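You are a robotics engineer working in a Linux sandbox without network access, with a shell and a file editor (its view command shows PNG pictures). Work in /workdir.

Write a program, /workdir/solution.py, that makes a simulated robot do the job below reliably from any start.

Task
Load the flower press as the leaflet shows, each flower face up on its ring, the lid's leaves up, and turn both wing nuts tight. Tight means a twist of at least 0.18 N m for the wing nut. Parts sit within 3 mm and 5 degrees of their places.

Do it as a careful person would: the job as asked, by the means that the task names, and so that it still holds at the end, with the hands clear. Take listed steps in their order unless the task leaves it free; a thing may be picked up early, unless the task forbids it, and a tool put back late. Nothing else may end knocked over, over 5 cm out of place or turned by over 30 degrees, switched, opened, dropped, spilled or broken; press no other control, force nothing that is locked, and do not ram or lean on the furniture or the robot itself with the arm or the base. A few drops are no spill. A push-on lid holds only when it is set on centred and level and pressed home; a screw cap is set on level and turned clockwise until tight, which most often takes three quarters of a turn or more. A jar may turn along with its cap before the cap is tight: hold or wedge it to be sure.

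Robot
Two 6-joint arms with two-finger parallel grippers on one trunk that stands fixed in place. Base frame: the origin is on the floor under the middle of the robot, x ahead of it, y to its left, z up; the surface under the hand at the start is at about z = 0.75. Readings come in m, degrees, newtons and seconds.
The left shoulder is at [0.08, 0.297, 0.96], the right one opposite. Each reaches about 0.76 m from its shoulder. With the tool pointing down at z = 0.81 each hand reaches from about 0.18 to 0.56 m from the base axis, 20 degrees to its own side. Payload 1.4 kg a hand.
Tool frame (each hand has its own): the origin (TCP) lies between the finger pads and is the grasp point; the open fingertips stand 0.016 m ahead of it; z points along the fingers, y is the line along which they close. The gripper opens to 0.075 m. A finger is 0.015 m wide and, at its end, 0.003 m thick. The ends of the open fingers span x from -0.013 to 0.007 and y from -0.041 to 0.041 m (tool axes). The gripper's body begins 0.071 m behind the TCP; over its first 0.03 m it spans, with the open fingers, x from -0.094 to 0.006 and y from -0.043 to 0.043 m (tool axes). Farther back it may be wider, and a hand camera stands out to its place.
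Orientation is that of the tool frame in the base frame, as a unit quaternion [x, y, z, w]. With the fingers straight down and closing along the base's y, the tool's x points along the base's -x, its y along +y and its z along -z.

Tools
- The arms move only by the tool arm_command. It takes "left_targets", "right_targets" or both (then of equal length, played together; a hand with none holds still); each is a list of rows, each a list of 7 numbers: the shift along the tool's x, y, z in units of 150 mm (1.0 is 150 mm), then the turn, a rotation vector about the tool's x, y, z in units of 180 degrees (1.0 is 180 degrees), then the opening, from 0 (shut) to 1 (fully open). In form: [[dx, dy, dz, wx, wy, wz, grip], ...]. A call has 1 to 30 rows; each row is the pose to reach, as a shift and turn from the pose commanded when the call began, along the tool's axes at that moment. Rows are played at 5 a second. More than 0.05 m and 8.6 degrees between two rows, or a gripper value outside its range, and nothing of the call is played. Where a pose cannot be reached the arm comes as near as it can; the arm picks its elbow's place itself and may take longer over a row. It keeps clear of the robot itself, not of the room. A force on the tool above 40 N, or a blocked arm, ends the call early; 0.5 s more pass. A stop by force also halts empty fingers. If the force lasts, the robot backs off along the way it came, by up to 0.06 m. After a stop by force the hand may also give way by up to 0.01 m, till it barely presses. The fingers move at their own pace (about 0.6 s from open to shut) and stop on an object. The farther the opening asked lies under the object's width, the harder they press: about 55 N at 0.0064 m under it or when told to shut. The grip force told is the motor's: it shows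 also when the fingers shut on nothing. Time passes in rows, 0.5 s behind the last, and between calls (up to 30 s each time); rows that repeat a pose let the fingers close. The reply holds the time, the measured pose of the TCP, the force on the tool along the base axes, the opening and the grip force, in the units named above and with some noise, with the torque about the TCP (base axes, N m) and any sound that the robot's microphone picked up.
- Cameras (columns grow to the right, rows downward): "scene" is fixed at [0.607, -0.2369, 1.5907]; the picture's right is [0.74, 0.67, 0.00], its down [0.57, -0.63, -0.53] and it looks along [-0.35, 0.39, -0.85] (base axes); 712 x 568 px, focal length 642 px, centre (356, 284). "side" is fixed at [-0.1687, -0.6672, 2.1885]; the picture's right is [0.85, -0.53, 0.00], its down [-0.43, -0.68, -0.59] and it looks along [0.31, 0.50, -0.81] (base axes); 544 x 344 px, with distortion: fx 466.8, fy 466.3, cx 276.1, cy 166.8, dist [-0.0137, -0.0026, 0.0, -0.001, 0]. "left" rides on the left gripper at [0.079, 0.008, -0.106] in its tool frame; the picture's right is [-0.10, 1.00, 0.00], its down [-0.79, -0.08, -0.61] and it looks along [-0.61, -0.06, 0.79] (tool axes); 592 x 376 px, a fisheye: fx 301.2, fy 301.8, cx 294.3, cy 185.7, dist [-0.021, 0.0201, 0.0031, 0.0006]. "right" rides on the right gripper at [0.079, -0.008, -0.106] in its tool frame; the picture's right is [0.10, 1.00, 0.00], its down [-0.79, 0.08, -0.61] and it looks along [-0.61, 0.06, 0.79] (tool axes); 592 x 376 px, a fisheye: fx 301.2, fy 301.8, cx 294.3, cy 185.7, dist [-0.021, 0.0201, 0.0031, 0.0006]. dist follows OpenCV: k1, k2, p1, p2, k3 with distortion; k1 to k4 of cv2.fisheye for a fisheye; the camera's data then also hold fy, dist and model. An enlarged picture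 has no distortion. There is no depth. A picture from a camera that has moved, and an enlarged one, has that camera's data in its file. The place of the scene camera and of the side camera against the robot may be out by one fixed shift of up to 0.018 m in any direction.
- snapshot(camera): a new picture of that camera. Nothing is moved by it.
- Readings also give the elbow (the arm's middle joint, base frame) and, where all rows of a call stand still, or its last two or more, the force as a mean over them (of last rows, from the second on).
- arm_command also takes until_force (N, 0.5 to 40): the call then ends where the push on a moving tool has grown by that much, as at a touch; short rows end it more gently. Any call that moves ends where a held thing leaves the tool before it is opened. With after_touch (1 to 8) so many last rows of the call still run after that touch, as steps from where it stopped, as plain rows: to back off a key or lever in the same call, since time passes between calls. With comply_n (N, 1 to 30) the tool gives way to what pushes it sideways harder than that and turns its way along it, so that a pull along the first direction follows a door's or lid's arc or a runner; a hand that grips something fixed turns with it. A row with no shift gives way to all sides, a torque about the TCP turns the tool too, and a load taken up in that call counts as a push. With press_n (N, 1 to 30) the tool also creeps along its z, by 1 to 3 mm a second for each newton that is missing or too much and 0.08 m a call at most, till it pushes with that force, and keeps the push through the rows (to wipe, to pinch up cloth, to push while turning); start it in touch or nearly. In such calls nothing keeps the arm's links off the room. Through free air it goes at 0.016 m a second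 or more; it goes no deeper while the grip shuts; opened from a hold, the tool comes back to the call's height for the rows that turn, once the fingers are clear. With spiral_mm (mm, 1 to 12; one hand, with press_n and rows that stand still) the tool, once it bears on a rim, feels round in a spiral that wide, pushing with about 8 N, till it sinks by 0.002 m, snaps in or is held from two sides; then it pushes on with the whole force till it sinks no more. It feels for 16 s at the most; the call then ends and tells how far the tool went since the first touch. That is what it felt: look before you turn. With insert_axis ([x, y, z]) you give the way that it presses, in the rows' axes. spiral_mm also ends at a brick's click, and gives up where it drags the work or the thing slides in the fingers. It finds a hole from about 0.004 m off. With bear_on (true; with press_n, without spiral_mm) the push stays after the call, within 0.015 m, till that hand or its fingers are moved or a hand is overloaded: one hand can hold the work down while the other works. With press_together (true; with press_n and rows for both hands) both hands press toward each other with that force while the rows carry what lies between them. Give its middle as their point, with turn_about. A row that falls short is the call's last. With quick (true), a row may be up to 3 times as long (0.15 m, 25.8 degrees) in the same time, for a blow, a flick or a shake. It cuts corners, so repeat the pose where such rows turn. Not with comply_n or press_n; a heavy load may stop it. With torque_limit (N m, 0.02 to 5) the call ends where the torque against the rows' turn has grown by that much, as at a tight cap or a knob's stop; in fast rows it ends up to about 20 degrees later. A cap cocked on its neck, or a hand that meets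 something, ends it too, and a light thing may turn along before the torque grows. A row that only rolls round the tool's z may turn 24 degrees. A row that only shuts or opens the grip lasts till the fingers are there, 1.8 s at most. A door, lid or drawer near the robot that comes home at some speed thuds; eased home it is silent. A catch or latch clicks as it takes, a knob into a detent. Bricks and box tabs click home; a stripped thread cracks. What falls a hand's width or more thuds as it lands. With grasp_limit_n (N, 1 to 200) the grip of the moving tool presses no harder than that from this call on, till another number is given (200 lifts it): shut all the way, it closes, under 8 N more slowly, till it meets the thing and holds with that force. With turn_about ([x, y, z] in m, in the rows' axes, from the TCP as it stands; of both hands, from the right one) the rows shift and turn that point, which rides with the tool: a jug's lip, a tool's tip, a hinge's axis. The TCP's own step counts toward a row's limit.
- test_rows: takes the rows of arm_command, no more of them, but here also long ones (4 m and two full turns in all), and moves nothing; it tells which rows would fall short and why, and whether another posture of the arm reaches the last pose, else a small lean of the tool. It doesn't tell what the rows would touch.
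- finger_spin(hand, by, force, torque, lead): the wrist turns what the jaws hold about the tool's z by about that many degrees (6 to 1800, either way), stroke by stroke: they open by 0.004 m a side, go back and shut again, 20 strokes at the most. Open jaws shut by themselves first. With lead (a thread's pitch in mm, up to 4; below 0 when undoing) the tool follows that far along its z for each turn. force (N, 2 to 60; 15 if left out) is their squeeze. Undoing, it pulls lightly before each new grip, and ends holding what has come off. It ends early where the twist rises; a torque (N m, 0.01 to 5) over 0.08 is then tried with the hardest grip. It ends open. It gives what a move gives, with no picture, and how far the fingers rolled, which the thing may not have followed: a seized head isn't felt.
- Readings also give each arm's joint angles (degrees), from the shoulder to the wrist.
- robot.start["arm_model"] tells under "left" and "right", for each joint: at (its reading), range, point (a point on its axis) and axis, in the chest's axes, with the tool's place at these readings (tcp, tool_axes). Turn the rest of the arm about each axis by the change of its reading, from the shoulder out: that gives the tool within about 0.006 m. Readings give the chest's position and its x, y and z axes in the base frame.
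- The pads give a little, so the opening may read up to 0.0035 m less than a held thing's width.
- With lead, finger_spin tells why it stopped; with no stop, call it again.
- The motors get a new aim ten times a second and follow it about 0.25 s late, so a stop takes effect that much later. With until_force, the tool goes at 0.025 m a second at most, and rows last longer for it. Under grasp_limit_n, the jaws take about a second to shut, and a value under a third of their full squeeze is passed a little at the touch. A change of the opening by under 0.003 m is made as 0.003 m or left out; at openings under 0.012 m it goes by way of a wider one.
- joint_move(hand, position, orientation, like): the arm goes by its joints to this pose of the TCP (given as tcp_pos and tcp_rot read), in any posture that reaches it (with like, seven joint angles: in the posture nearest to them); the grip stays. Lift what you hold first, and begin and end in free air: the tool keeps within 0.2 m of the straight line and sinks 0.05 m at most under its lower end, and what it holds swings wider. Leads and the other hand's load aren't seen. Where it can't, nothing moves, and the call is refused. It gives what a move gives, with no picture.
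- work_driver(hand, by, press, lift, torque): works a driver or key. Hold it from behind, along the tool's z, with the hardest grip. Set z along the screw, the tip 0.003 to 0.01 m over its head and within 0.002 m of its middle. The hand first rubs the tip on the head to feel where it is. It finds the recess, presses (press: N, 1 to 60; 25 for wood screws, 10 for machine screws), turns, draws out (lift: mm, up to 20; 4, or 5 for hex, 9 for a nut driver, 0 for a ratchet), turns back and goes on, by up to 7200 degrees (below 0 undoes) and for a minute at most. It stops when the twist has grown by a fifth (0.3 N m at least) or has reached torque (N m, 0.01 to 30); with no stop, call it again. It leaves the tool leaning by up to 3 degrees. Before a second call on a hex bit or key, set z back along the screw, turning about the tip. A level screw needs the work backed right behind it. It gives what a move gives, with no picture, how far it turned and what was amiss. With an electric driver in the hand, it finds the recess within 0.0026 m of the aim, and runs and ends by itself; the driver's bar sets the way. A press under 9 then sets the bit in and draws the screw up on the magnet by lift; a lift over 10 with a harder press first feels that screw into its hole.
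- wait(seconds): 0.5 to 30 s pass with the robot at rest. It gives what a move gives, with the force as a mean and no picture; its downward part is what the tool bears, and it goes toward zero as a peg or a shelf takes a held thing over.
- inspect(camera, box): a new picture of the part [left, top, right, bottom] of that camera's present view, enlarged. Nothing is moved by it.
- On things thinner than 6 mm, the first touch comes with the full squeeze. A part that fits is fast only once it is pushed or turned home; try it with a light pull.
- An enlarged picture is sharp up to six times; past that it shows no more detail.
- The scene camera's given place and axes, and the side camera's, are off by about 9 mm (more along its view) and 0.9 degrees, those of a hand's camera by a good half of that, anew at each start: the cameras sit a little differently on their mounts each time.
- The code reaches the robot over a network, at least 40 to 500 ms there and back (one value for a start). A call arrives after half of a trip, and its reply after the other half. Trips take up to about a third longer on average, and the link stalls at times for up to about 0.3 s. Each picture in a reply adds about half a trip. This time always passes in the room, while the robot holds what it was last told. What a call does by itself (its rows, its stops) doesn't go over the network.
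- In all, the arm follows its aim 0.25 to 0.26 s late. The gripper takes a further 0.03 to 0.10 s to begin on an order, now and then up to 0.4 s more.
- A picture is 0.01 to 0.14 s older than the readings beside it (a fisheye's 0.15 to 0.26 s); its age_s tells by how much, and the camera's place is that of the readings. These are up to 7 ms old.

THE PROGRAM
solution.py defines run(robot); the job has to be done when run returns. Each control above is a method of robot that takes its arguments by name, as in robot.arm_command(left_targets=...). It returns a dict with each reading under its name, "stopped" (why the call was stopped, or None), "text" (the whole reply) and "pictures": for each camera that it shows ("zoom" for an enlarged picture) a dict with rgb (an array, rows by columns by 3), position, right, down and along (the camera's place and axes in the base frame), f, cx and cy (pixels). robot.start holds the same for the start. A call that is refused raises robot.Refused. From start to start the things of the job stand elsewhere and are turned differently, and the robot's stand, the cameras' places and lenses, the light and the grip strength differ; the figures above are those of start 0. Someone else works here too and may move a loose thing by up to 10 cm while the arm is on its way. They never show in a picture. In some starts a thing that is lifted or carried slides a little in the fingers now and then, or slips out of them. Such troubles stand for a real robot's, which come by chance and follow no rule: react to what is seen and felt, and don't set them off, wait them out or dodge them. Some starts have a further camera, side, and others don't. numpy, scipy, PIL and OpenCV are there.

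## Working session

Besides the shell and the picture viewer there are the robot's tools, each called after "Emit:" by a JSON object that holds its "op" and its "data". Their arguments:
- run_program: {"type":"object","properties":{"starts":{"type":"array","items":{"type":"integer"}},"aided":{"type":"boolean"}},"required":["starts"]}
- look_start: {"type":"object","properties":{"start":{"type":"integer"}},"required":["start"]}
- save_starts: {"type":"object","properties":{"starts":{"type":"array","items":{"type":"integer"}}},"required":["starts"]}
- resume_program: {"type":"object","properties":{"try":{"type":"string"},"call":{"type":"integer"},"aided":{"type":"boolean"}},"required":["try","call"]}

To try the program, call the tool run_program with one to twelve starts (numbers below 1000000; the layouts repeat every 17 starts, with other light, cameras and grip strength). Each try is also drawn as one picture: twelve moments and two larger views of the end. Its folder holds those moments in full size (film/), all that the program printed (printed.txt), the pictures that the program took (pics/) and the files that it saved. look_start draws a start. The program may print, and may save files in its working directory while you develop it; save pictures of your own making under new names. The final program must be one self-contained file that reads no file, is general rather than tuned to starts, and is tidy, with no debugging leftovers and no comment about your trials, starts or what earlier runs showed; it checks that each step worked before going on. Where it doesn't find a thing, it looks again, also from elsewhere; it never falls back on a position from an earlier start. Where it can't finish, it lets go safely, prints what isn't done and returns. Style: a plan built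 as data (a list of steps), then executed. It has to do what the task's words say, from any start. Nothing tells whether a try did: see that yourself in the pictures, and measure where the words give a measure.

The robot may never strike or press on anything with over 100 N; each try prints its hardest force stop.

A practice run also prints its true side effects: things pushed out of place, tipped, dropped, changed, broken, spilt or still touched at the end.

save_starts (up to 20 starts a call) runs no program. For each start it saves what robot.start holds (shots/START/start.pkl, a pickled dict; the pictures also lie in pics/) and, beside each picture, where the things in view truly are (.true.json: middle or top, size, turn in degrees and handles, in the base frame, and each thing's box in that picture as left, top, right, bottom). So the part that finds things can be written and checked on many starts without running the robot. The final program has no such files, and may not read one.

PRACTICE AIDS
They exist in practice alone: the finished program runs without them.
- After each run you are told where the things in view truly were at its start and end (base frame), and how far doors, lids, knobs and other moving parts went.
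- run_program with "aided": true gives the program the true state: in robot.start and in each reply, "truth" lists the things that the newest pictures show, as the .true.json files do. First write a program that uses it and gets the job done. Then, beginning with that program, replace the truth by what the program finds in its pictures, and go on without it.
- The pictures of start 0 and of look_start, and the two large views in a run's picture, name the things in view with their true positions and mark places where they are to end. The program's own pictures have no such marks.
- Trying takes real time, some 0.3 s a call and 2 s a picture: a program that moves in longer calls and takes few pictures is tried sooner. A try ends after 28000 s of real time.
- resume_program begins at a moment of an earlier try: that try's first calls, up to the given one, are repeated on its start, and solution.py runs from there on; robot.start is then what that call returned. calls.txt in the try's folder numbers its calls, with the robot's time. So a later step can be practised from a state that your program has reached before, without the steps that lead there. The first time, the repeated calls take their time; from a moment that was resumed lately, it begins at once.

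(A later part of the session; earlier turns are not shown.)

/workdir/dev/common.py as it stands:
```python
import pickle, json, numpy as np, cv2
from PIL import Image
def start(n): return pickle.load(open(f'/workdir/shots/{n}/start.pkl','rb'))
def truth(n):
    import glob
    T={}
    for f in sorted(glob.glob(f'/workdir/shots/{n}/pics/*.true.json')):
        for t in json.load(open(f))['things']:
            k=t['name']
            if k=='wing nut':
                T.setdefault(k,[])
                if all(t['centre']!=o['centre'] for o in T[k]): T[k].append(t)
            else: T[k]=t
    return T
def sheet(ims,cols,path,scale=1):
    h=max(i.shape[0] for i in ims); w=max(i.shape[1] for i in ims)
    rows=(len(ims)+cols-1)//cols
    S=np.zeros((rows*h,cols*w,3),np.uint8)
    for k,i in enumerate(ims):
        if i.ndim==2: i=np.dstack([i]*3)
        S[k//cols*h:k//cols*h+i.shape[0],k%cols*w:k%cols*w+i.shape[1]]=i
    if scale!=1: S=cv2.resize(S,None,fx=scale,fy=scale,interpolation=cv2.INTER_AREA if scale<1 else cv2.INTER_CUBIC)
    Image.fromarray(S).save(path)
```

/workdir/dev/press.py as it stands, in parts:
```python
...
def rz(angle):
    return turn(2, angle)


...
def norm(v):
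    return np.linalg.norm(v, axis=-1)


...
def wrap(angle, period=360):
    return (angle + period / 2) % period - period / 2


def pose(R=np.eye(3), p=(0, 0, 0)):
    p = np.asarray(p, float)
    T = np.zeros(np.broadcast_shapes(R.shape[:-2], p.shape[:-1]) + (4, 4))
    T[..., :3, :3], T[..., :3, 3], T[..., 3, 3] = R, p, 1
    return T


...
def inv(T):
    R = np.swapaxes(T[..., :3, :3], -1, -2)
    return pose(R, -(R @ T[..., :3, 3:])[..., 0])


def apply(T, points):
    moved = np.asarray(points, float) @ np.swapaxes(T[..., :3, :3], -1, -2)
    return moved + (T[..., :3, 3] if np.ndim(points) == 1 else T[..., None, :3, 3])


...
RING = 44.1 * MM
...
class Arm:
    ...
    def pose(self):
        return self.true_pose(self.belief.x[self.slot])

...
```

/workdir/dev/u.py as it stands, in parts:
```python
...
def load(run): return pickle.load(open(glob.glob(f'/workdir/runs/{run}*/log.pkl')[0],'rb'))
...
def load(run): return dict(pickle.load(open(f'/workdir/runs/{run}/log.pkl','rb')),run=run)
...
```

```bash
cd /workdir/dev && cat > t34.py <<'E'
"""mean true offsets of the flowers and pads against the base, by phase"""
from u import *
import hook,sys,glob,os
for d in sorted(glob.glob('/workdir/runs/%s_start*'%sys.argv[1])):
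    L=load(os.path.basename(d)); M=pickle.load(open(d+'/marks.pkl','rb')); print(L['run'])
    if 16 not in M: continue
    for name,a,b in (('checked',M[8][0],M[8][0]+4),('green',M[9][0],M[9][0]+4),('lid',M[10][0],M[12][0]),('nut1',M[13][0]-40,M[13][0]),('nut2',M[14][0]-40,M[14][0]),('end',M[15][0]-30,M[15][0])):
        acc={}
        for it in L['items']:
            if a<=it['call']<=b and it['truth']:
                T={x['name']:x for x in it['truth']}
                if 'press base' in T:
                    B=pose(rz(T['press base']['yaw']),T['press base']['centre'])
                    for n,x in (('pink cosmos',-RING),('yellow daisy',0),('purple aster',RING),('white blotting pad',0),('green blotting pad',0),('press lid',0)):
                        if n in T and norm(apply(inv(B),T[n]['centre']))<.06: acc.setdefault(n[:4],[]).append([*((apply(inv(B),T[n]['centre'])-[x,0,0])*1000)[:2],wrap(T[n]['yaw']-T['press base']['yaw'],180)])
        print('   %-8s'%name,*['%s %s'%(k,' '.join('%4.1f'%x for x in np.mean(v,0))) for k,v in acc.items()],sep=' | ')
E
python t34.py 033; rm -f trace.txt blob.bin
```

```text
033_start51
   checked  | pink -0.5 -0.0  1.0 | yell  0.2  1.0  1.0 | purp -0.4  1.2  0.0 | whit -1.1 -0.8  0.0
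   green    | pink -0.3  1.0  1.0 | yell  0.2  1.0  1.0 | purp -0.4  1.2  0.0 | whit -1.1 -0.8  0.0 | gree  0.2  1.0  0.0
   lid      | pink -0.3  1.0  1.0 | yell  0.2  1.0  1.0 | purp -0.2  2.2  0.0 | whit -1.0  0.2  0.0 | gree  0.2  1.0  0.0 | pres  0.2  1.0  0.0
   nut1     | pink -0.2  0.5  1.0 | yell  0.3  1.1  1.4 | purp -0.2  2.6  0.0 | whit -0.7 -0.5  0.0 | gree  0.1  0.4  0.0 | pres  0.1  0.4  0.0
   nut2     | pink -0.2  0.6  0.6 | yell  0.1  1.4  2.0 | purp -0.4  2.8  0.6 | whit -0.7  0.4  0.0 | gree -0.1  0.3  0.1 | pres  0.4 -0.5  0.0
   end      | pink -0.1  0.5  0.7 | yell  0.2  1.7  2.1 | purp -0.5  3.2  0.7 | whit -0.7  0.1 -0.1 | gree -0.0  0.0  0.3 | pres  0.5 -0.9 -0.1
033_start52
   checked  | pink  0.1 -2.0  1.0 | yell -1.0 -1.0  0.0 | purp -0.1  0.0 -1.0 | whit  0.0 -1.0  0.0
   green    | pink  0.1 -2.0  2.0 | yell -1.0 -1.0  0.0 | purp -0.1  0.0 -1.0 | whit  0.0 -1.0  0.0 | gree  0.0  0.0  0.0
   lid      | pink  0.1 -2.0  2.0 | yell -1.0 -1.0  0.0 | purp -0.1  0.0  0.0 | whit  0.0 -1.0  0.0 | gree  0.0  0.0  0.0 | pres  0.0  0.0  1.0
   nut1     | pink  0.1 -1.0  2.0 | yell  0.0 -0.9  1.0 | purp  0.2  1.0  0.0 | whit  1.0  0.0  1.0 | gree  0.0  0.0  1.0 | pres  1.0  0.0  1.0
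   nut2     | pink -0.0 -1.0  1.0 | yell -0.7 -0.4  0.0 | purp  0.2  0.6 -0.3 | whit  0.3 -0.3  0.9 | gree -0.7  0.0  0.0 | pres  0.1  0.0  0.0
   end      | pink  0.1 -1.1  1.2 | yell -0.1 -0.5  0.2 | purp  0.1  0.7 -0.3 | whit  0.8  0.0  0.2 | gree -0.2 -0.3  0.2 | pres  0.0 -0.3  0.0
033_start53
   checked  | pink -0.9  0.0  1.0 | yell -1.0  0.0  1.0 | purp -1.1  0.0 -2.0 | whit  0.0  0.0  0.0
   green    | pink -0.9  0.0  1.0 | yell -1.0  0.0  1.0 | purp -1.1  0.0 -2.0 | whit  0.0  0.0  0.0 | gree -1.0  1.0  0.0
   lid      | pink -0.9  0.0  1.0 | yell -1.0  0.0  1.0 | purp -1.1  1.0 -2.0 | whit  0.0  0.0  0.0 | gree -1.0  1.0  0.0 | pres -0.0  1.0  0.0
   nut1     | pink -1.2  0.0  1.0 | yell -0.3 -0.1  1.0 | purp -0.4  0.0 -2.0 | whit -0.3 -1.0  0.0 | gree -0.3  0.0  0.0 | pres -0.3  0.0  0.0
   nut2     | pink -0.9  0.0  1.0 | yell -1.0 -0.4  1.0 | purp -1.1 -0.4 -3.0 | whit -0.9  0.0  0.0 | gree -1.0 -0.4  0.0 | pres  0.0  0.0  0.0
   end      | pink -0.9 -0.2  0.8 | yell -1.0 -0.3  0.8 | purp -1.1 -0.3 -2.8 | whit -0.2  0.2 -0.2 | gree -0.5 -0.3  0.2 | pres  0.0 -0.2  0.2
033_start58
   checked  | pink  1.1 -1.0 -4.0 | yell  0.0  0.0  0.0 | purp  0.9  0.0 -1.0 | whit  0.0 -1.0  0.0
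   green    | pink  1.1  0.0 -3.0 | yell  0.0  0.0  0.0 | purp  0.9  1.0  0.0 | whit  0.0  0.0  0.0 | gree  0.0  1.0  0.0
   lid      | pink  1.1 -1.0 -3.0 | yell  0.0 -0.4  0.0 | purp  0.9  1.0  0.0 | whit  0.0 -1.0  0.0 | gree  0.0  1.0  0.0 | pres  0.0  1.0  0.0
   nut1     | pink  1.1 -0.2 -3.9 | yell  0.9  0.1  0.0 | purp  0.9  1.3 -0.9 | whit  0.6 -0.0  0.0 | gree  0.0  0.1  0.1 | pres  0.0  0.1  0.1
   nut2     | pink  1.1 -0.6 -3.6 | yell  1.0  0.3  0.4 | purp  0.9  1.8 -0.6 | whit  0.4 -0.1  0.4 | gree  0.0 -0.3  0.4 | pres  0.1 -0.3  0.4
   end      | pink  1.1 -0.3 -3.9 | yell  1.0  1.0  0.9 | purp  0.9  2.8 -0.1 | whit  0.1  0.0  0.1 | gree  0.0 -0.6  0.0 | pres  0.0 -0.3  0.0
033_start59
   checked  | pink  0.1  1.0  1.0 | yell  2.0  2.0  2.0 | purp  0.9  1.0  0.0 | whit  0.0  0.0  0.0
   green    | pink -0.9  1.0  1.0 | yell  1.0  1.0  2.0 | purp -0.1  1.0  0.0 | whit -1.0  0.0  0.0 | gree  0.0  0.0  1.0
   lid      | pink  0.1  0.8  0.0 | yell  2.0  1.0  1.0 | purp  0.9  0.2 -1.0 | whit -0.0  0.0  0.0 | gree  1.0 -0.0  0.0 | pres  1.0 -1.0  0.0
   nut1     | pink  0.1  1.1  0.6 | yell  1.0  1.3  1.0 | purp  0.1  0.5  0.0 | whit -1.0 -0.7  0.0 | gree  0.3 -0.0  0.0 | pres -0.0 -0.7  0.0
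   nut2     | pink  0.1  1.1  0.0 | yell  1.0  1.3  1.0 | purp  0.5  0.7  0.0 | whit -0.9 -0.3  0.0 | gree  0.9  0.1  0.0 | pres -0.0 -0.6 -0.1
   end      | pink  0.1  1.1  1.0 | yell  1.8  1.6  2.1 | purp  0.7  1.4  0.0 | whit -0.9 -0.0  0.0 | gree  0.8  0.6  0.0 | pres  0.4  0.3  0.0
033_start60
   checked  | pink  0.1  0.0 -3.0 | yell  0.0 -1.0 -1.0 | purp -1.1  0.0 -1.0 | whit  1.0 -1.0  0.0
   green    | pink  0.1  1.0 -3.0 | yell  0.0  0.0  0.0 | purp -1.1  0.0 -1.0 | whit  1.0 -1.0  0.0 | gree  0.0  1.0  0.0
   lid      | pink  0.1  1.0 -3.0 | yell  0.0  0.0  0.0 | purp -1.1  1.0 -1.0 | whit  0.0 -1.0  0.0 | gree  0.0  1.0  0.0 | pres  0.0  0.0  0.0
   nut1     | pink  0.8  1.0 -2.7 | yell -0.1  0.0  0.0 | purp -0.7  0.4 -1.0 | whit  0.7 -1.0  0.0 | gree  0.3  0.9  0.0 | pres -0.3  0.0  0.0
   nut2     | pink  0.2  0.4 -2.1 | yell  0.0 -0.4 -0.1 | purp -1.0  0.5 -1.1 | whit  0.3 -0.6  0.1 | gree  0.0  0.6  0.3 | pres  0.0 -0.3  0.3
   end      | pink  0.1  0.0 -3.0 | yell -0.2 -0.3 -1.0 | purp -1.1  0.0 -1.0 | whit  0.0 -1.0  0.0 | gree  0.0  0.0  0.0 | pres -0.2 -0.7  0.0
033_start62
033_start63
   checked  | pink  1.1  0.0  0.0 | yell  0.0  0.0  0.0 | purp -1.1  0.0  1.0 | whit  1.0  0.0  0.0
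   green    | pink  0.1  0.0  0.0 | yell -1.0  0.0  0.0 | purp -1.1  0.0  1.0 | whit  0.0  0.0  0.0 | gree  0.0  0.0  0.0
   lid      | pink  1.1  1.0  0.0 | yell -1.0  0.0  0.0 | purp -1.1  0.0  0.0 | whit  0.0  0.0  0.0 | gree  0.0  0.0  0.0 | pres  0.0  0.0  0.0
   nut1     | pink  1.1  0.4  0.0 | yell  0.0 -0.6  0.0 | purp -0.8 -0.6  0.0 | whit  0.6 -0.6  0.0 | gree  0.4 -0.3  0.0 | pres  1.0 -0.3  0.0
   nut2     | pink  0.8  0.0  0.0 | yell -0.3 -0.3 -0.7 | purp -1.1 -0.3  0.0 | whit  0.3  0.0  0.0 | gree  0.1  0.0 -0.3 | pres  0.7  0.0 -0.3
   end      | pink  1.1  0.4  0.2 | yell -0.7 -0.2  0.0 | purp -1.1  0.5  0.2 | whit -0.0  0.0  0.2 | gree -0.0  0.5  0.2 | pres  1.0  0.5  0.2
033_start64
   checked  | pink -0.9 -1.0  0.0 | yell  0.0  1.0 -1.0 | purp -1.1  0.0 -1.0 | whit  0.0  0.0  0.0
   green    | pink -0.9 -1.0  0.0 | yell  0.0  1.0 -1.0 | purp -1.1  1.0 -1.0 | whit  0.0  0.0  0.0 | gree  0.0  1.0  0.0
   lid      | pink -0.9 -2.0  0.0 | yell  0.0  0.0 -1.0 | purp -1.1  0.0 -1.0 | whit  0.0 -1.0  0.0 | gree  0.0  0.0  0.0 | pres  0.0  0.0  0.0
   nut1     | pink -0.9 -1.0  0.0 | yell -0.7  1.0 -1.0 | purp -1.1  0.0 -2.0 | whit  0.0  0.0  0.0 | gree  0.0  0.4  0.0 | pres  0.0  0.0  0.0
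   nut2     | pink -1.9 -1.0  0.0 | yell -1.1  1.0 -1.0 | purp -1.5  0.3 -2.0 | whit  0.0  0.3  0.0 | gree -1.0  0.6  0.0 | pres  0.0  0.0  0.0
   end      | pink -1.9 -1.0  0.0 | yell -1.0  0.8 -0.9 | purp -1.2 -0.1 -2.0 | whit -0.2  0.3 -0.7 | gree -0.2  0.3  0.1 | pres  0.5 -0.7  0.1
033_start65
   checked  | pink -0.9 -2.0  0.0 | yell  0.0 -1.0  0.0 | purp -1.1  0.0  0.0 | whit -1.0 -1.0  0.0
   green    | pink -0.9 -3.0  0.0 | yell  0.0 -1.0  0.0 | purp -1.1  0.0  0.0 | whit -1.0 -1.0  0.0 | gree -1.0 -1.0  0.0
   lid      | pink -0.9 -2.0  0.0 | yell  0.0 -1.0  0.0 | purp -1.1  0.0  0.0 | whit -1.0  0.0  0.0 | gree -1.0  0.0  0.0 | pres -1.0  0.0  0.0
   nut1     | pink -1.3 -4.0  1.0 | yell  0.1 -2.0  1.0 | purp -1.2  0.0  0.0 | whit -0.7 -0.4  0.0 | gree -0.7  0.0  0.0 | pres -0.7  0.0  0.0
   nut2     | pink -0.9 -3.0  1.0 | yell  1.0 -1.0  1.0 | purp -1.1  0.0  0.0 | whit  0.0  0.0  0.0 | gree  0.0  0.0  0.0 | pres  0.0  0.6  0.0
   end      | pink -1.0 -3.5  1.0 | yell  0.0 -1.7  0.3 | purp -1.1 -0.1 -0.3 | whit -0.3 -0.4  0.0 | gree -0.9  0.3  0.0 | pres -0.2  0.6  0.0
033_start66
   checked  | pink  0.1 -1.0 -1.0 | yell -1.0  1.0  0.0 | purp -1.1 -1.0  1.0 | whit -1.0  0.0  0.0
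   green    | pink  0.1 -1.0 -1.0 | yell -1.0  0.0  0.0 | purp -1.1 -1.0  1.0 | whit -1.0  0.0  0.0 | gree  0.0 -1.0  0.0
   lid      | pink  0.1 -2.0 -1.0 | yell -1.0  0.0  0.0 | purp -1.1 -1.0  1.0 | whit -1.0 -1.0  0.0 | gree  0.0 -1.0  0.0 | pres  0.0 -1.0  0.0
   nut1     | pink -0.2 -1.0 -0.7 | yell -1.0  1.0  0.0 | purp -0.2  0.0  0.1 | whit -1.0  0.0  0.0 | gree  0.0  0.0  0.0 | pres  0.0  0.0  0.0
   nut2     | pink  0.1 -1.6  0.0 | yell -1.0  0.4  0.3 | purp -0.1 -0.6  1.0 | whit  0.0  0.0  0.7 | gree  1.0  0.3  0.3 | pres  0.0  0.3  0.3
   end      | pink  0.1 -1.1 -0.7 | yell -1.0  0.8  0.3 | purp -0.3 -0.6  0.3 | whit -0.7 -0.0  0.3 | gree  0.7 -0.1 -0.5 | pres -0.0  0.5  0.0
033_start67
   checked  | pink  1.5  0.4  0.0 | yell  0.2  1.0  0.0 | purp  1.6  0.1  0.0 | whit -0.0  0.0  0.0
   green    | pink  1.7  1.4  0.0 | yell  0.3  2.0  0.0 | purp  1.8  1.0  0.0 | whit  0.2  1.0  0.0 | gree  0.0 -0.0  0.0
   lid      | pink  1.7  1.4  0.0 | yell  0.2  1.0  0.0 | purp  1.6  0.1  0.0 | whit  0.2  1.0  0.0 | gree  0.0 -0.0  0.0 | pres -0.2 -1.0  0.0
   nut1     | pink  1.5  0.4  0.0 | yell  1.2  0.8  0.0 | purp  1.6  0.1  0.0 | whit  1.2  0.8  0.0 | gree  0.0 -0.0  0.0 | pres  0.0 -0.0  0.0
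   nut2     | pink  2.5  0.4  0.0 | yell  1.2  1.0  0.0 | purp  1.9  0.2  0.0 | whit  0.9  0.1  0.0 | gree  0.9 -0.7  0.0 | pres -0.0 -0.3  0.0
   end      | pink  1.8  0.9 -0.8 | yell  1.2  0.8 -0.8 | purp  1.5 -0.1 -0.8 | whit  0.3  0.6 -0.3 | gree  0.2 -0.0 -0.8 | pres -0.3  0.4  0.0
```

```bash
cd /workdir/dev && cat > t35.py <<'E'
from u import *
import hook,sys
for s in sys.argv[1:]:
    L=load(s.replace('_','_start')); M=pickle.load(open('/workdir/runs/%s/marks.pkl'%L['run'],'rb')); print(L['run'],{k:v[0] for k,v in M.items()}); last=None
    for i,it in enumerate(L['items']):
        if it['call']>=M[8][0] and it['truth']:
            T={x['name']:x for x in it['truth']}; out=[]
            if 'press base' not in T: continue
            for n in ('press base','white blotting pad','green blotting pad','press lid','pink cosmos','yellow daisy','purple aster'):
                out.append('%s %s'%(n[:4]+n[6:7],'%3.0f %3.0f %3.0f %3.0f t%s'%(*np.array(T[n]['centre'])*1000,T[n]['yaw'],T[n].get('tilt')) if n in T and norm(np.subtract(T[n]['centre'],T['press base']['centre']))<.1 else ' '*18))
            if out!=last: print('%3d %s %-8s'%(it['call'],it['side'][0],it['tag'][:8]),*out,sep='|')
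            last=out
E
python t35.py 033_58 | cut -c1-200; rm -f trace.txt blob.bin; python - <<'E'
import json,glob
d=json.load(open(glob.glob('/workdir/shots/0/**/*scene*.true.json',recursive=True)[0]))
print(json.dumps(d)[:1500])
E
```

```text
033_start58 {1: 19, 2: 34, 3: 37, 4: 56, 5: 133, 6: 153, 7: 180, 8: 183, 9: 203, 10: 224, 11: 238, 12: 270, 13: 329, 14: 407, 15: 546, 16: 552}
183 r confirm |presb 343   2 784  90 t0|whitb 344   2 777 -90 t0|greeb                   |presl                   |pinko 344 -41 782 -94 t0|yell  343   2 782 -90 t0|purp  343  47 782 -91 t0
195 l confirm |presb 343   2 784  90 t0|whitb 344   2 777 -90 t0|greeb 273   2 819 -90 t4|presl                   |pinko 344 -41 782 -94 t0|yell  343   2 782 -90 t0|purp  343  47 782 -91 t0
199 l see_load|presb 343   2 784  90 t0|whitb 343   2 777 -90 t0|greeb 342   2 801 -90 t1|presl                   |pinko 343 -41 782 -93 t0|yell  343   2 782 -90 t0|purp  342  47 782 -90 t0
203 l confirm |presb 343   2 784  90 t0|whitb 343   2 777 -90 t0|greeb 342   2 786 -90 t0|presl                   |pinko 343 -41 782 -93 t0|yell  343   2 782 -90 t0|purp  342  47 782 -90 t0
214 l confirm |presb 343   2 784  90 t0|whitb 343   2 777 -90 t0|greeb 342   2 786 -90 t0|presl 272   3 826 -90 t1|pinko 343 -41 782 -93 t0|yell  343   2 782 -90 t0|purp  342  47 782 -90 t0
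220 l see_load|presb 342   2 784  90 t0|whitb 343   2 777 -90 t0|greeb 342   2 786 -90 t0|presl 342   1 804 -90 t1|pinko 343 -41 782 -93 t0|yell  343   2 782 -90 t0|purp  342  47 782 -90 t0
224 l confirm |presb 342   2 784  90 t0|whitb 343   2 777 -90 t0|greeb 341   2 786 -90 t0|presl 341   2 795 -90 t0|pinko 343 -41 782 -93 t0|yell  342   2 782 -90 t0|purp  341  47 782 -90 t0
256 r spot_nut|presb 342   2 784  90 t0|whitb 343   2 777 -90 t0|greeb 341   2 786 -90 t0|presl 341   2 795 -90 t0|pinko 343 -41 782 -93 t0|yell  343   2 782 -90 t0|purp  341  47 782 -90 t0
286 l confirm |presb 342   2 784  90 t0|whitb 343   2 777 -90 t0|greeb 342   2 786 -89 t0|presl 342   2 795 -89 t0|pinko 343 -41 782 -93 t0|yell  342   2 782 -90 t0|purp  341  47 782 -90 t0
294 l see_on_s|presb 342   2 784  91 t0|whitb 341   2 777 -89 t0|greeb 341   2 786 -89 t0|presl 341   2 795 -89 t0|pinko 342 -41 782 -93 t0|yell  341   3 782 -89 t0|purp  339  47 782 -90 t0
299 l see_on_s|presb 341   2 784  91 t0|whitb 341   2 777 -89 t0|greeb 341   2 786 -89 t0|presl 341   2 795 -89 t0|pinko 342 -41 782 -93 t0|yell  341   3 782 -89 t0|purp  339  47 782 -90 t0
305 l see_on_s|presb 341   2 784  91 t0|whitb 341   3 777 -89 t0|greeb 341   2 786 -89 t0|presl 341   2 795 -89 t0|pinko 342 -41 782 -93 t0|yell  341   3 782 -89 t0|purp  339  47 782 -90 t0
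329 l see_on_s|presb 341   2 784  91 t0|whitb 341   3 777 -89 t0|greeb 341   2 787 -89 t0|presl 341   2 795 -89 t0|pinko 342 -41 782 -93 t0|yell  341   3 782 -89 t0|purp  339  47 782 -90 t0
336 r confirm |presb 341   2 784  91 t0|whitb 341   3 777 -89 t0|greeb 341   2 786 -89 t0|presl 341   2 795 -89 t0|pinko 342 -41 782 -93 t0|yell  341   3 782 -89 t0|purp  339  47 782 -90 t0
350 r confirm |presb 340   2 784  91 t0|whitb 340   3 777 -89 t0|greeb 340   2 787 -89 t0|presl 340   2 795 -89 t0|pinko 341 -41 782 -93 t0|yell  340   3 782 -89 t0|purp  338  47 782 -90 t0
356 r see_load|presb 340   2 784  91 t0|whitb 340   2 778 -89 t0|greeb 340   2 787 -89 t0|presl 340   2 795 -89 t0|pinko 341 -41 782 -93 t0|yell  340   3 782 -89 t0|purp  338  47 782 -90 t0
360 r see_on_s|presb 340   2 784  91 t0|whitb 340   2 777 -89 t0|greeb 340   2 786 -89 t0|presl 340   2 795 -89 t0|pinko 341 -41 782 -93 t0|yell  340   3 782 -89 t0|purp  338  47 782 -90 t0
377 r see_on_s|presb 340   2 784  91 t0|whitb 340   2 777 -89 t0|greeb 340   2 786 -89 t0|presl 340   2 795 -89 t0|pinko 341 -41 782 -93 t0|yell  339   3 782 -89 t0|purp  337  47 782 -90 t0
389 r see_on_s|presb 339   2 784  91 t0|whitb 339   2 777 -89 t0|greeb 339   2 786 -89 t0|presl 339   2 795 -89 t0|pinko 340 -41 782 -93 t0|yell  339   3 782 -89 t0|purp  337  47 782 -90 t0
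395 r see_on_s|presb 339   1 784  90 t0|whitb 339   2 777 -89 t0|greeb 339   1 786 -89 t0|presl 339   2 795 -89 t0|pinko 340 -42 782 -93 t0|yell  339   2 782 -89 t0|purp  337  46 782 -90 t0
401 r see_on_s|presb 338   1 784  90 t0|whitb 338   2 777 -89 t0|greeb 339   1 786 -89 t0|presl 339   1 795 -89 t0|pinko 339 -42 782 -93 t0|yell  338   2 782 -89 t0|purp  336  46 782 -90 t0
407 r see_on_s|presb 338   1 784  90 t0|whitb 339   2 777 -89 t0|greeb 339   1 786 -89 t0|presl 339   1 795 -89 t0|pinko 339 -42 782 -93 t0|yell  338   2 782 -89 t0|purp  336  46 782 -90 t0
413 r see_on_s|presb 338   1 784  90 t0|whitb 338   2 777 -89 t0|greeb 338   1 786 -89 t0|presl 338   1 795 -89 t0|pinko 339 -42 782 -93 t0|yell  338   2 782 -89 t0|purp  336  46 782 -90 t0
419 r see_on_s|presb 338   1 784  90 t0|whitb 338   2 777 -89 t0|greeb 338   1 786 -90 t0|presl 338   1 795 -90 t0|pinko 338 -42 782 -93 t0|yell  337   2 782 -89 t0|purp  336  46 782 -90 t0
425 r see_on_s|presb 337   1 784  90 t0|whitb 338   1 777 -90 t0|greeb 338   1 786 -90 t0|presl 338   1 795 -90 t0|pinko 338 -42 782 -93 t0|yell  337   2 782 -89 t0|purp  336  46 782 -90 t0
431 r see_on_s|presb 337   1 784  90 t0|whitb 337   1 777 -90 t0|greeb 337   0 787 -90 t1|presl 337   0 796 -90 t1|pinko 337 -43 782 -94 t0|yell  337   1 782 -89 t0|purp  335  45 782 -91 t0
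436 r see_on_s|presb 337   0 784  90 t0|whitb 337   1 777 -90 t0|greeb 337   0 787 -90 t1|presl 337   0 796 -90 t1|pinko 337 -43 782 -94 t0|yell  336   1 782 -89 t0|purp  335  45 782 -91 t0
442 r see_on_s|presb 337   0 784  90 t0|whitb 337   1 778 -90 t0|greeb 337   0 788 -90 t1|presl 337   0 796 -90 t1|pinko 337 -43 782 -94 t0|yell  337   1 782 -90 t0|purp  336  45 782 -91 t0
447 r see_on_s|presb 337   0 784  90 t0|whitb 337   0 778 -90 t0|greeb 337   0 788 -90 t1|presl 337   0 796 -90 t1|pinko 337 -43 782 -94 t0|yell  337   1 782 -90 t0|purp  335  45 782 -91 t0
458 l scan    |presb 337   0 784  90 t0|whitb 337   1 777 -90 t0|greeb 337   0 787 -90 t1|presl 337   0 796 -90 t1|pinko 337 -43 782 -94 t0|yell  337   1 782 -90 t0|purp  335  45 782 -91 t0
465 r see_on_s|presb 337   0 784  89 t0|whitb 337   0 777 -90 t0|greeb 338   0 787 -90 t1|presl 338   0 796 -90 t1|pinko 337 -43 782 -94 t0|yell  337   1 782 -90 t0|purp  336  45 782 -91 t0
473 r see_on_s|presb 337   0 784  89 t0|whitb 337   0 778 -90 t0|greeb 338   0 787 -90 t1|presl 338  -1 796 -90 t1|pinko 337 -43 782 -94 t0|yell  337   1 782 -90 t0|purp  336  45 782 -91 t0
484 l see_on_s|presb 338   0 784  89 t0|whitb 338   0 778 -90 t0|greeb 338   0 787 -90 t1|presl 338   0 796 -90 t1|pinko 338 -43 782 -94 t0|yell  337   1 782 -90 t0|purp  336  45 782 -91 t0
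492 l see_on_s|presb 338   0 784  89 t0|whitb 338   1 778 -90 t0|greeb 338   0 787 -91 t1|presl 338   0 796 -91 t1|pinko 337 -43 782 -94 t0|yell  337   1 782 -90 t0|purp  336  45 782 -91 t0
498 l see_on_s|presb 338   0 784  89 t0|whitb 338   0 778 -90 t0|greeb 338   0 787 -91 t1|presl 338   0 795 -91 t1|pinko 337 -43 782 -94 t0|yell  337   1 782 -90 t0|purp  336  45 782 -91 t0
505 l see_on_s|presb 337   0 784  89 t0|whitb 338   1 778 -90 t0|greeb 338   0 787 -91 t0|presl 338   0 795 -91 t0|pinko 337 -43 782 -94 t0|yell  337   1 782 -90 t0|purp  336  45 782 -91 t0
517 l see_on_s|presb 338   0 784  89 t0|whitb 338   0 777 -90 t0|greeb 338   0 786 -91 t0|presl 338   0 795 -91 t0|pinko 337 -43 782 -94 t0|yell  337   1 782 -90 t0|purp  336  45 782 -91 t0
522 l see_on_s|presb 338   0 784  89 t0|whitb 338   0 777 -91 t0|greeb 339   0 786 -91 t0|presl 339   0 795 -91 t0|pinko 338 -43 782 -95 t0|yell  337   1 782 -90 t0|purp  336  45 782 -91 t0
531 l confirm |presb 338   0 784  89 t0|whitb 338   0 777 -91 t0|greeb 339   0 786 -91 t0|presl 338   0 795 -91 t0|pinko 338 -43 782 -95 t0|yell  337   1 782 -90 t0|purp  336  45 782 -91 t0
538 r see_on_s|presb 338   0 784  89 t0|whitb 338   0 778 -91 t0|greeb 339   0 786 -91 t0|presl 338   0 795 -91 t0|pinko 338 -43 782 -95 t0|yell  337   1 782 -90 t0|purp  336  45 782 -91 t0
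541 r see_on_s|presb 338   0 784  89 t0|whitb 338   0 778 -91 t0|greeb 338   0 786 -91 t0|presl 338   0 795 -91 t0|pinko 337 -43 782 -95 t0|yell  337   1 782 -90 t0|purp  336  45 782 -91 t0
546 r see_on_s|presb 338  -1 784  89 t0|whitb 338   0 778 -91 t0|greeb 338  -1 787 -91 t0|presl 338  -1 795 -91 t0|pinko 337 -44 782 -95 t0|yell  337   0 782 -91 t0|purp  336  44 782 -92 t0
{"time_s": 0.0, "things": [{"name": "press base", "centre": [0.292, 0.161, 0.784], "size": [0.19, 0.056, 0.05], "yaw": 164.0, "tilt": 0, "foot_top_z": [0.759, 0.808], "box": [346, 236, 447, 349]}, {"name": "white blotting pad", "centre": [0.286, 0.373, 0.777], "size": [0.186, 0.054, 0.005], "yaw": -91.0, "tilt": 0, "foot_top_z": [0.775, 0.78], "box": [427, 176, 524, 245]}, {"name": "green blotting pad", "centre": [0.381, 0.372, 0.777], "size": [0.186, 0.054, 0.005], "yaw": -91.0, "tilt": 0, "foot_top_z": [0.775, 0.78], "box": [475, 190, 573, 281]}, {"name": "press lid", "centre": [0.476, 0.37, 0.781], "size": [0.19, 0.056, 0.012], "yaw": -91.0, "tilt": 0, "foot_top_z": [0.775, 0.787], "box": [525, 218, 628, 320]}, {"name": "pink cosmos", "centre": [0.463, -0.135, 0.781], "size": [0.03, 0.03, 0.004], "yaw": -91.0, "tilt": 0, "foot_top_z": [0.779, 0.783], "box": [330, 508, 356, 535]}, {"name": "yellow daisy", "centre": [0.313, -0.132, 0.781], "size": [0.03, 0.03, 0.004], "yaw": -91.0, "tilt": 0, "foot_top_z": [0.779, 0.783], "box": [247, 426, 270, 450]}, {"name": "purple aster", "centre": [0.388, -0.134, 0.781], "size": [0.03, 0.03, 0.004], "yaw": -91.0, "tilt": 0, "foot_top_z": [0.779, 0.783], "box": [287, 465, 312, 490]}, {"name": "wing nut", "centre": [0.466, 0.047, 0.764], "size": [0.034, 0.014, 0.02], "yaw": 68.0, "tilt": 112, "foot_top_z": [0.754, 0.774], "box": [427, 411, 451, 431]}, {"name":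 "wing nut", "centre": [0.496, 0.192, 0.764], "size": [0.034, 0.014, 0.02], "yaw
```

```bash
cd /workdir/dev && python t35.py 033_51 033_65 | cut -c1-200 | sed 's/ t0//g; s/presb/B/; s/whitb/W/; s/greeb/G/; s/presl/L/; s/pinko/pk/; s/yell /ye/; s/purp /pu/; s/  */ /g'; rm -f trace.txt blob.bin
```

```text
033_start51 {1: 19, 2: 32, 3: 35, 4: 71, 5: 119, 6: 146, 7: 162, 8: 164, 9: 183, 10: 202, 11: 216, 12: 247, 13: 329, 14: 416, 15: 527, 16: 533}
164 r confirm |B 290 29 784 99|W 291 28 777 -81|G |L |pk 297 -15 782 -80|ye 289 29 782 -80|pu 282 72 782 -81
175 l confirm |B 290 29 784 99|W 291 28 777 -81|G 223 30 823 -80|L |pk 297 -15 782 -80|ye 289 29 782 -80|pu 282 72 782 -81
179 l see_load|B 290 29 784 99|W 291 28 777 -81|G 289 29 802 -81|L |pk 297 -15 782 -80|ye 289 29 782 -80|pu 282 72 782 -81
183 l confirm |B 290 29 784 99|W 291 28 777 -81|G 289 29 786 -81|L |pk 296 -15 782 -80|ye 289 29 782 -80|pu 282 72 782 -81
193 l confirm |B 290 29 784 99|W 291 28 777 -81|G 289 29 786 -81|L 221 30 826 -80 t1|pk 296 -15 782 -80|ye 289 29 782 -80|pu 282 72 782 -81
198 l see_load|B 290 29 784 99|W 290 28 777 -81|G 289 29 786 -81|L 289 29 806 -81 t1|pk 296 -15 782 -80|ye 289 29 782 -80|pu 282 72 782 -81
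202 l confirm |B 290 29 784 99|W 290 28 777 -81|G 289 29 786 -81|L 289 29 795 -81|pk 296 -15 782 -80|ye 289 29 782 -80|pu 281 72 782 -81
273 l confirm |B 288 29 784 99|W 289 29 777 -81|G 288 29 786 -81|L 288 29 795 -81|pk 295 -15 782 -80|ye 288 29 782 -80|pu 281 72 782 -81
277 l see_load|B 288 29 784 99|W 289 29 778 -81|G 288 29 787 -81|L 288 30 795 -81|pk 294 -14 782 -80|ye 287 29 782 -80|pu 279 72 782 -81
281 l see_on_s|B 288 29 784 99|W 289 29 777 -81|G 288 29 787 -81|L 288 30 795 -81|pk 294 -14 782 -80|ye 287 30 782 -80|pu 279 73 782 -81
287 l see_on_s|B 288 30 784 99|W 289 29 777 -81|G 288 30 787 -81|L 288 30 795 -81|pk 294 -14 782 -80|ye 287 30 782 -80|pu 279 73 782 -81
299 l see_on_s|B 288 30 784 99|W 288 29 777 -81|G 287 30 787 -81|L 287 30 795 -81|pk 294 -14 782 -80|ye 287 30 782 -80|pu 278 73 782 -81
311 l see_on_s|B 288 30 784 99|W 288 29 777 -81|G 287 30 787 -81|L 287 30 795 -81|pk 294 -14 782 -80|ye 286 30 782 -80|pu 278 73 782 -81
317 l see_on_s|B 287 30 784 99|W 288 30 777 -81|G 287 30 787 -81|L 287 30 795 -81|pk 294 -14 782 -80|ye 286 30 782 -79|pu 278 73 782 -81
329 l see_on_s|B 287 30 784 99|W 288 30 777 -81|G 287 30 787 -81|L 287 30 795 -81|pk 294 -13 782 -80|ye 286 31 782 -79|pu 278 73 782 -81
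336 r confirm |B 287 30 784 99|W 288 30 777 -81|G 287 30 786 -81|L 287 31 795 -81|pk 294 -13 782 -80|ye 286 31 782 -79|pu 278 73 782 -81
352 r confirm |B 287 30 784 99|W 288 30 777 -81|G 287 30 787 -81|L 287 31 795 -81|pk 294 -13 782 -80|ye 286 31 782 -79|pu 278 73 782 -81
356 r see_load|B 287 30 784 99|W 288 30 777 -81|G 287 30 787 -81|L 287 30 795 -81|pk 294 -13 782 -80|ye 286 31 782 -79|pu 278 73 782 -81
360 r see_on_s|B 286 30 784 99|W 286 29 777 -82|G 286 30 787 -81|L 286 30 795 -81|pk 292 -14 782 -81|ye 285 30 782 -80|pu 277 73 782 -81
371 r see_on_s|B 286 30 784 98|W 285 29 777 -82|G 285 30 787 -81|L 286 30 795 -82|pk 291 -14 782 -81|ye 284 30 782 -80|pu 276 72 782 -81
377 r see_on_s|B 285 30 784 98|W 285 29 777 -82|G 285 29 787 -81|L 285 30 795 -82|pk 291 -14 782 -81|ye 284 29 782 -80|pu 276 72 782 -81
383 r see_on_s|B 285 29 784 98|W 284 29 777 -82|G 284 29 787 -82|L 285 30 795 -82|pk 290 -15 782 -81|ye 283 29 782 -80|pu 276 72 782 -81
390 r see_on_s|B 284 29 784 98|W 284 29 777 -82|G 284 29 786 -82|L 285 30 795 -82|pk 290 -15 782 -81|ye 283 29 782 -80|pu 275 72 782 -81
396 r see_on_s|B 284 29 784 98|W 284 28 777 -82|G 284 29 787 -82|L 285 30 795 -82|pk 290 -15 782 -81|ye 283 29 782 -80|pu 275 72 782 -81
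402 r see_on_s|B 284 29 784 98|W 284 28 777 -82|G 284 29 787 -82|L 284 29 795 -82|pk 289 -15 782 -82|ye 282 29 782 -80|pu 275 72 782 -82
410 r see_on_s|B 284 29 784 98|W 283 28 777 -82|G 283 29 787 -82|L 284 29 795 -82|pk 289 -15 782 -82|ye 282 29 782 -80|pu 275 72 782 -82
416 r see_on_s|B 283 29 784 98|W 283 28 777 -82|G 283 29 787 -82|L 284 29 795 -82|pk 289 -15 782 -82|ye 282 29 782 -80|pu 275 72 782 -82
429 r see_on_s|B 283 29 784 98|W 283 28 777 -82|G 283 28 786 -82|L 283 29 795 -82|pk 288 -15 782 -82|ye 281 28 782 -80|pu 274 71 782 -82
435 r see_on_s|B 283 29 784 98|W 283 28 777 -83|G 283 28 786 -82|L 283 29 795 -82|pk 288 -15 782 -82|ye 281 28 782 -80|pu 274 71 782 -82
441 r see_on_s|B 282 28 784 97|W 282 27 777 -83|G 282 28 787 -82 t1|L 283 28 795 -82 t1|pk 287 -16 782 -82|ye 281 28 782 -81|pu 274 71 782 -82
464 r see_on_s|B 282 28 784 98|W 282 27 777 -82|G 282 28 787 -82 t1|L 282 28 795 -82 t1|pk 287 -16 782 -82|ye 280 28 782 -80|pu 273 71 782 -82
472 r see_on_s|B 281 28 784 97|W 281 27 777 -83|G 281 28 787 -82 t1|L 282 28 795 -82 t1|pk 286 -16 782 -82|ye 280 28 782 -81|pu 273 71 782 -82
482 l see_on_s|B 282 28 784 98|W 282 27 777 -82|G 282 28 787 -82 t1|L 282 28 795 -82 t1|pk 287 -16 782 -82|ye 280 28 782 -80|pu 273 71 782 -82
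491 l see_on_s|B 281 28 784 98|W 281 28 777 -82|G 281 28 787 -82|L 282 29 795 -82|pk 287 -16 782 -82|ye 280 28 782 -80|pu 272 71 782 -82
497 l see_on_s|B 281 28 784 98|W 281 28 778 -82|G 281 28 787 -82|L 282 29 795 -83|pk 286 -16 782 -82|ye 279 28 782 -80|pu 272 71 782 -82
503 l see_on_s|B 281 28 784 97 t1|W 281 28 778 -83 t1|G 281 28 787 -83 t1|L 282 29 795 -83 t1|pk 286 -16 782 -82 t1|ye 279 28 782 -81 t1|pu 273 71 782 -82 t1
508 l see_on_s|B 281 28 784 96|W 281 27 778 -84|G 281 28 787 -84|L 282 29 795 -84|pk 285 -16 782 -83|ye 279 28 782 -82|pu 273 71 782 -83
519 r see_on_s|B 280 28 784 97|W 280 27 777 -84|G 280 28 786 -83|L 281 28 795 -84|pk 285 -16 782 -83|ye 279 28 782 -81|pu 272 71 782 -83
521 r see_on_s|B 280 28 784 96|W 280 27 777 -84|G 280 28 786 -83|L 281 28 795 -83|pk 285 -16 782 -83|ye 279 28 782 -81|pu 272 71 782 -83
527 r see_on_s|B 280 28 784 96|W 280 27 777 -84|G 280 28 786 -83|L 280 28 795 -84|pk 284 -16 782 -83|ye 278 28 782 -82|pu 272 71 782 -83
033_start65 {1: 20, 2: 37, 3: 40, 4: 60, 5: 76, 6: 91, 7: 111, 8: 113, 9: 136, 10: 165, 11: 193, 12: 210, 13: 278, 14: 371, 15: 453, 16: 459}
113 r confirm |B 342 -6 784 -90|W 341 -5 777 -90|G |L |pk 340 39 782 -90|ye 341 -6 782 -90|pu 342 -49 782 -90
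123 l confirm |B 342 -6 784 -90|W 341 -5 777 -90|G 274 -4 822 -89 t3|L |pk 340 39 782 -90|ye 341 -6 782 -90|pu 342 -49 782 -90
132 l see_load|B 342 -6 784 -90|W 341 -5 777 -90|G 341 -5 804 -90 t1|L |pk 340 39 782 -90|ye 341 -6 782 -90|pu 342 -49 782 -90
136 l confirm |B 342 -6 784 -90|W 341 -5 777 -90|G 341 -5 786 -90|L |pk 339 39 782 -90|ye 341 -6 782 -90|pu 342 -49 782 -90
153 l confirm |B 342 -6 784 -90|W 341 -5 777 -90|G 341 -5 786 -90|L 272 -5 829 -90 t1|pk 339 39 782 -90|ye 341 -6 782 -90|pu 342 -49 782 -90
161 l see_load|B 342 -6 784 -90|W 341 -5 777 -90|G 341 -5 786 -90|L 341 -5 804 -90 t1|pk 339 39 782 -90|ye 340 -6 782 -90|pu 341 -49 782 -90
165 l confirm |B 341 -6 784 -90|W 341 -5 777 -90|G 341 -5 786 -90|L 341 -5 795 -90|pk 339 39 782 -90|ye 340 -6 782 -90|pu 341 -49 782 -90
226 l see_load|B 341 -5 784 -90|W 341 -5 777 -90|G 341 -5 786 -90|L 341 -5 795 -90|pk 339 39 782 -90|ye 340 -6 782 -90|pu 341 -49 782 -90
232 l see_load|B 341 -5 784 -90|W 340 -5 777 -90|G 340 -5 786 -90|L 341 -5 795 -90|pk 337 40 782 -89|ye 339 -6 782 -89|pu 341 -48 782 -90
236 l see_on_s|B 341 -5 784 -90|W 340 -5 777 -90|G 340 -4 786 -90|L 341 -5 795 -90|pk 337 40 782 -89|ye 339 -5 782 -89|pu 341 -48 782 -90
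242 l see_on_s|B 341 -5 784 -90|W 341 -4 777 -90|G 341 -4 786 -90|L 341 -4 795 -90|pk 337 40 782 -89|ye 339 -5 782 -89|pu 341 -48 782 -90
254 l see_on_s|B 341 -5 784 -90|W 341 -4 777 -90|G 341 -4 786 -90|L 341 -4 795 -90|pk 337 41 782 -89|ye 339 -5 782 -89|pu 341 -48 782 -90
266 l see_on_s|B 341 -5 784 -90|W 340 -4 777 -90|G 341 -4 786 -90|L 341 -4 795 -90|pk 337 41 782 -89|ye 339 -5 782 -89|pu 341 -47 782 -90
272 l see_on_s|B 341 -4 784 -90|W 340 -4 777 -90|G 341 -4 786 -90|L 341 -4 795 -90|pk 337 41 782 -89|ye 339 -5 782 -89|pu 341 -47 782 -90
278 l see_on_s|B 341 -4 784 -90|W 340 -4 777 -90|G 341 -4 787 -90|L 341 -4 795 -90|pk 337 41 782 -89|ye 339 -4 782 -89|pu 341 -47 782 -90
285 r confirm |B 341 -4 784 -90|W 340 -4 777 -90|G 341 -4 786 -90|L 341 -4 795 -90|pk 337 41 782 -89|ye 339 -4 782 -89|pu 341 -47 782 -90
301 r confirm |B 341 -4 784 -90|W 340 -4 777 -90|G 340 -4 786 -90|L 341 -4 795 -90|pk 337 41 782 -89|ye 339 -4 782 -89|pu 341 -47 782 -90
306 r see_load|B 340 -4 784 -90|W 340 -4 777 -90|G 340 -4 786 -90|L 341 -4 795 -90|pk 337 41 782 -89|ye 339 -5 782 -89|pu 340 -47 782 -90
322 r see_on_s|B 341 -4 784 -90|W 340 -4 777 -90|G 340 -4 786 -90|L 341 -4 795 -90|pk 337 41 782 -89|ye 339 -4 782 -89|pu 341 -47 782 -90
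328 r see_on_s|B 340 -4 784 -90|W 340 -4 777 -90|G 340 -4 786 -90|L 341 -4 795 -90|pk 337 41 782 -89|ye 339 -5 782 -89|pu 340 -47 782 -90
341 r see_on_s|B 340 -4 784 -90|W 340 -4 777 -90|G 340 -4 786 -90|L 340 -4 795 -90|pk 337 41 782 -89|ye 339 -5 782 -89|pu 340 -47 782 -90
347 r see_on_s|B 340 -4 784 -90|W 340 -4 777 -90|G 340 -4 786 -90|L 341 -4 795 -90|pk 337 41 782 -89|ye 339 -5 782 -89|pu 340 -47 782 -90
353 r see_on_s|B 340 -4 784 -90|W 340 -4 777 -90|G 340 -4 786 -90|L 340 -4 795 -90|pk 337 41 782 -89|ye 339 -5 782 -89|pu 340 -47 782 -90
365 r see_on_s|B 340 -4 784 -90|W 340 -4 777 -90|G 340 -4 786 -90|L 341 -4 795 -90|pk 337 41 782 -89|ye 339 -5 782 -89|pu 340 -47 782 -90
383 r see_on_s|B 341 -4 784 -90|W 340 -4 777 -90|G 341 -4 787 -90 t1|L 341 -4 796 -90 t1|pk 337 41 782 -89|ye 339 -5 782 -89|pu 341 -47 782 -90 t1
388 r see_on_s|B 340 -5 784 -91|W 339 -4 778 -91|G 339 -4 787 -90 t1|L 340 -5 796 -90 t1|pk 337 40 782 -90|ye 338 -5 782 -90|pu 339 -48 782 -91 t1
394 r see_on_s|B 339 -5 784 -91 t1|W 339 -5 778 -91 t1|G 339 -5 787 -91 t1|L 339 -5 796 -91 t1|pk 337 40 782 -90 t1|ye 337 -5 782 -91 t1|pu 338 -48 782 -91 t1
398 r confirm |B 339 -5 784 -91 t1|W 339 -5 778 -91 t1|G 339 -5 787 -91 t1|L 339 -5 796 -91 t1|pk 337 40 782 -90 t1|ye 337 -5 782 -90 t1|pu 338 -48 782 -91 t1
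405 l see_on_s|B 338 -5 784 -91|W 338 -5 778 -91|G 338 -5 788 -91 t1|L 339 -5 796 -91 t1|pk 335 40 782 -90|ye 336 -6 782 -90|pu 338 -48 782 -91
407 l see_on_s|B 338 -6 784 -91|W 338 -5 778 -91|G 338 -5 788 -91 t1|L 339 -5 796 -91 t1|pk 335 40 782 -90|ye 336 -6 782 -90|pu 338 -48 782 -91
413 l see_on_s|B 338 -6 784 -91|W 337 -5 777 -91|G 338 -5 787 -91 t1|L 339 -6 796 -91 t1|pk 335 39 782 -90|ye 336 -6 782 -90|pu 337 -49 782 -91
419 l see_on_s|B 338 -6 784 -91|W 337 -6 777 -91|G 338 -5 787 -91 t1|L 339 -6 795 -91 t1|pk 335 39 782 -90|ye 336 -6 782 -90|pu 337 -49 782 -91
425 l see_on_s|B 338 -6 784 -91|W 338 -5 777 -91|G 338 -5 787 -91|L 339 -6 795 -91|pk 335 39 782 -90|ye 336 -6 782 -90|pu 337 -49 782 -91
430 l see_on_s|B 338 -6 784 -91|W 338 -6 777 -91|G 338 -5 787 -91|L 339 -6 795 -91|pk 335 39 782 -90|ye 336 -6 782 -90|pu 337 -49 782 -91
435 l see_on_s|B 338 -6 784 -91|W 338 -6 777 -91|G 339 -5 787 -91|L 339 -6 795 -91|pk 336 39 782 -90|ye 337 -6 782 -91|pu 338 -49 782 -91
439 l confirm |B 338 -6 784 -91|W 338 -6 777 -91|G 339 -5 787 -91|L 339 -6 795 -91|pk 336 39 782 -90|ye 337 -6 782 -91|pu 337 -49 782 -91
445 r see_on_s|B 339 -6 784 -91|W 338 -6 777 -91|G 339 -5 787 -91|L 339 -6 795 -91|pk 336 39 782 -90|ye 337 -6 782 -91|pu 338 -49 782 -92
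448 r see_on_s|B 339 -7 784 -91|W 338 -6 778 -91|G 339 -6 787 -91|L 339 -6 795 -91|pk 336 39 782 -90|ye 337 -7 782 -91|pu 338 -50 782 -91
453 r see_on_s|B 338 -7 784 -92 t1|W 337 -7 778 -92 t1|G 338 -7 787 -92 t1|L 338 -7 795 -92 t1|pk 336 38 782 -91 t1|ye 336 -7 782 -92 t1|pu 336 -50 782 -93 t1
```

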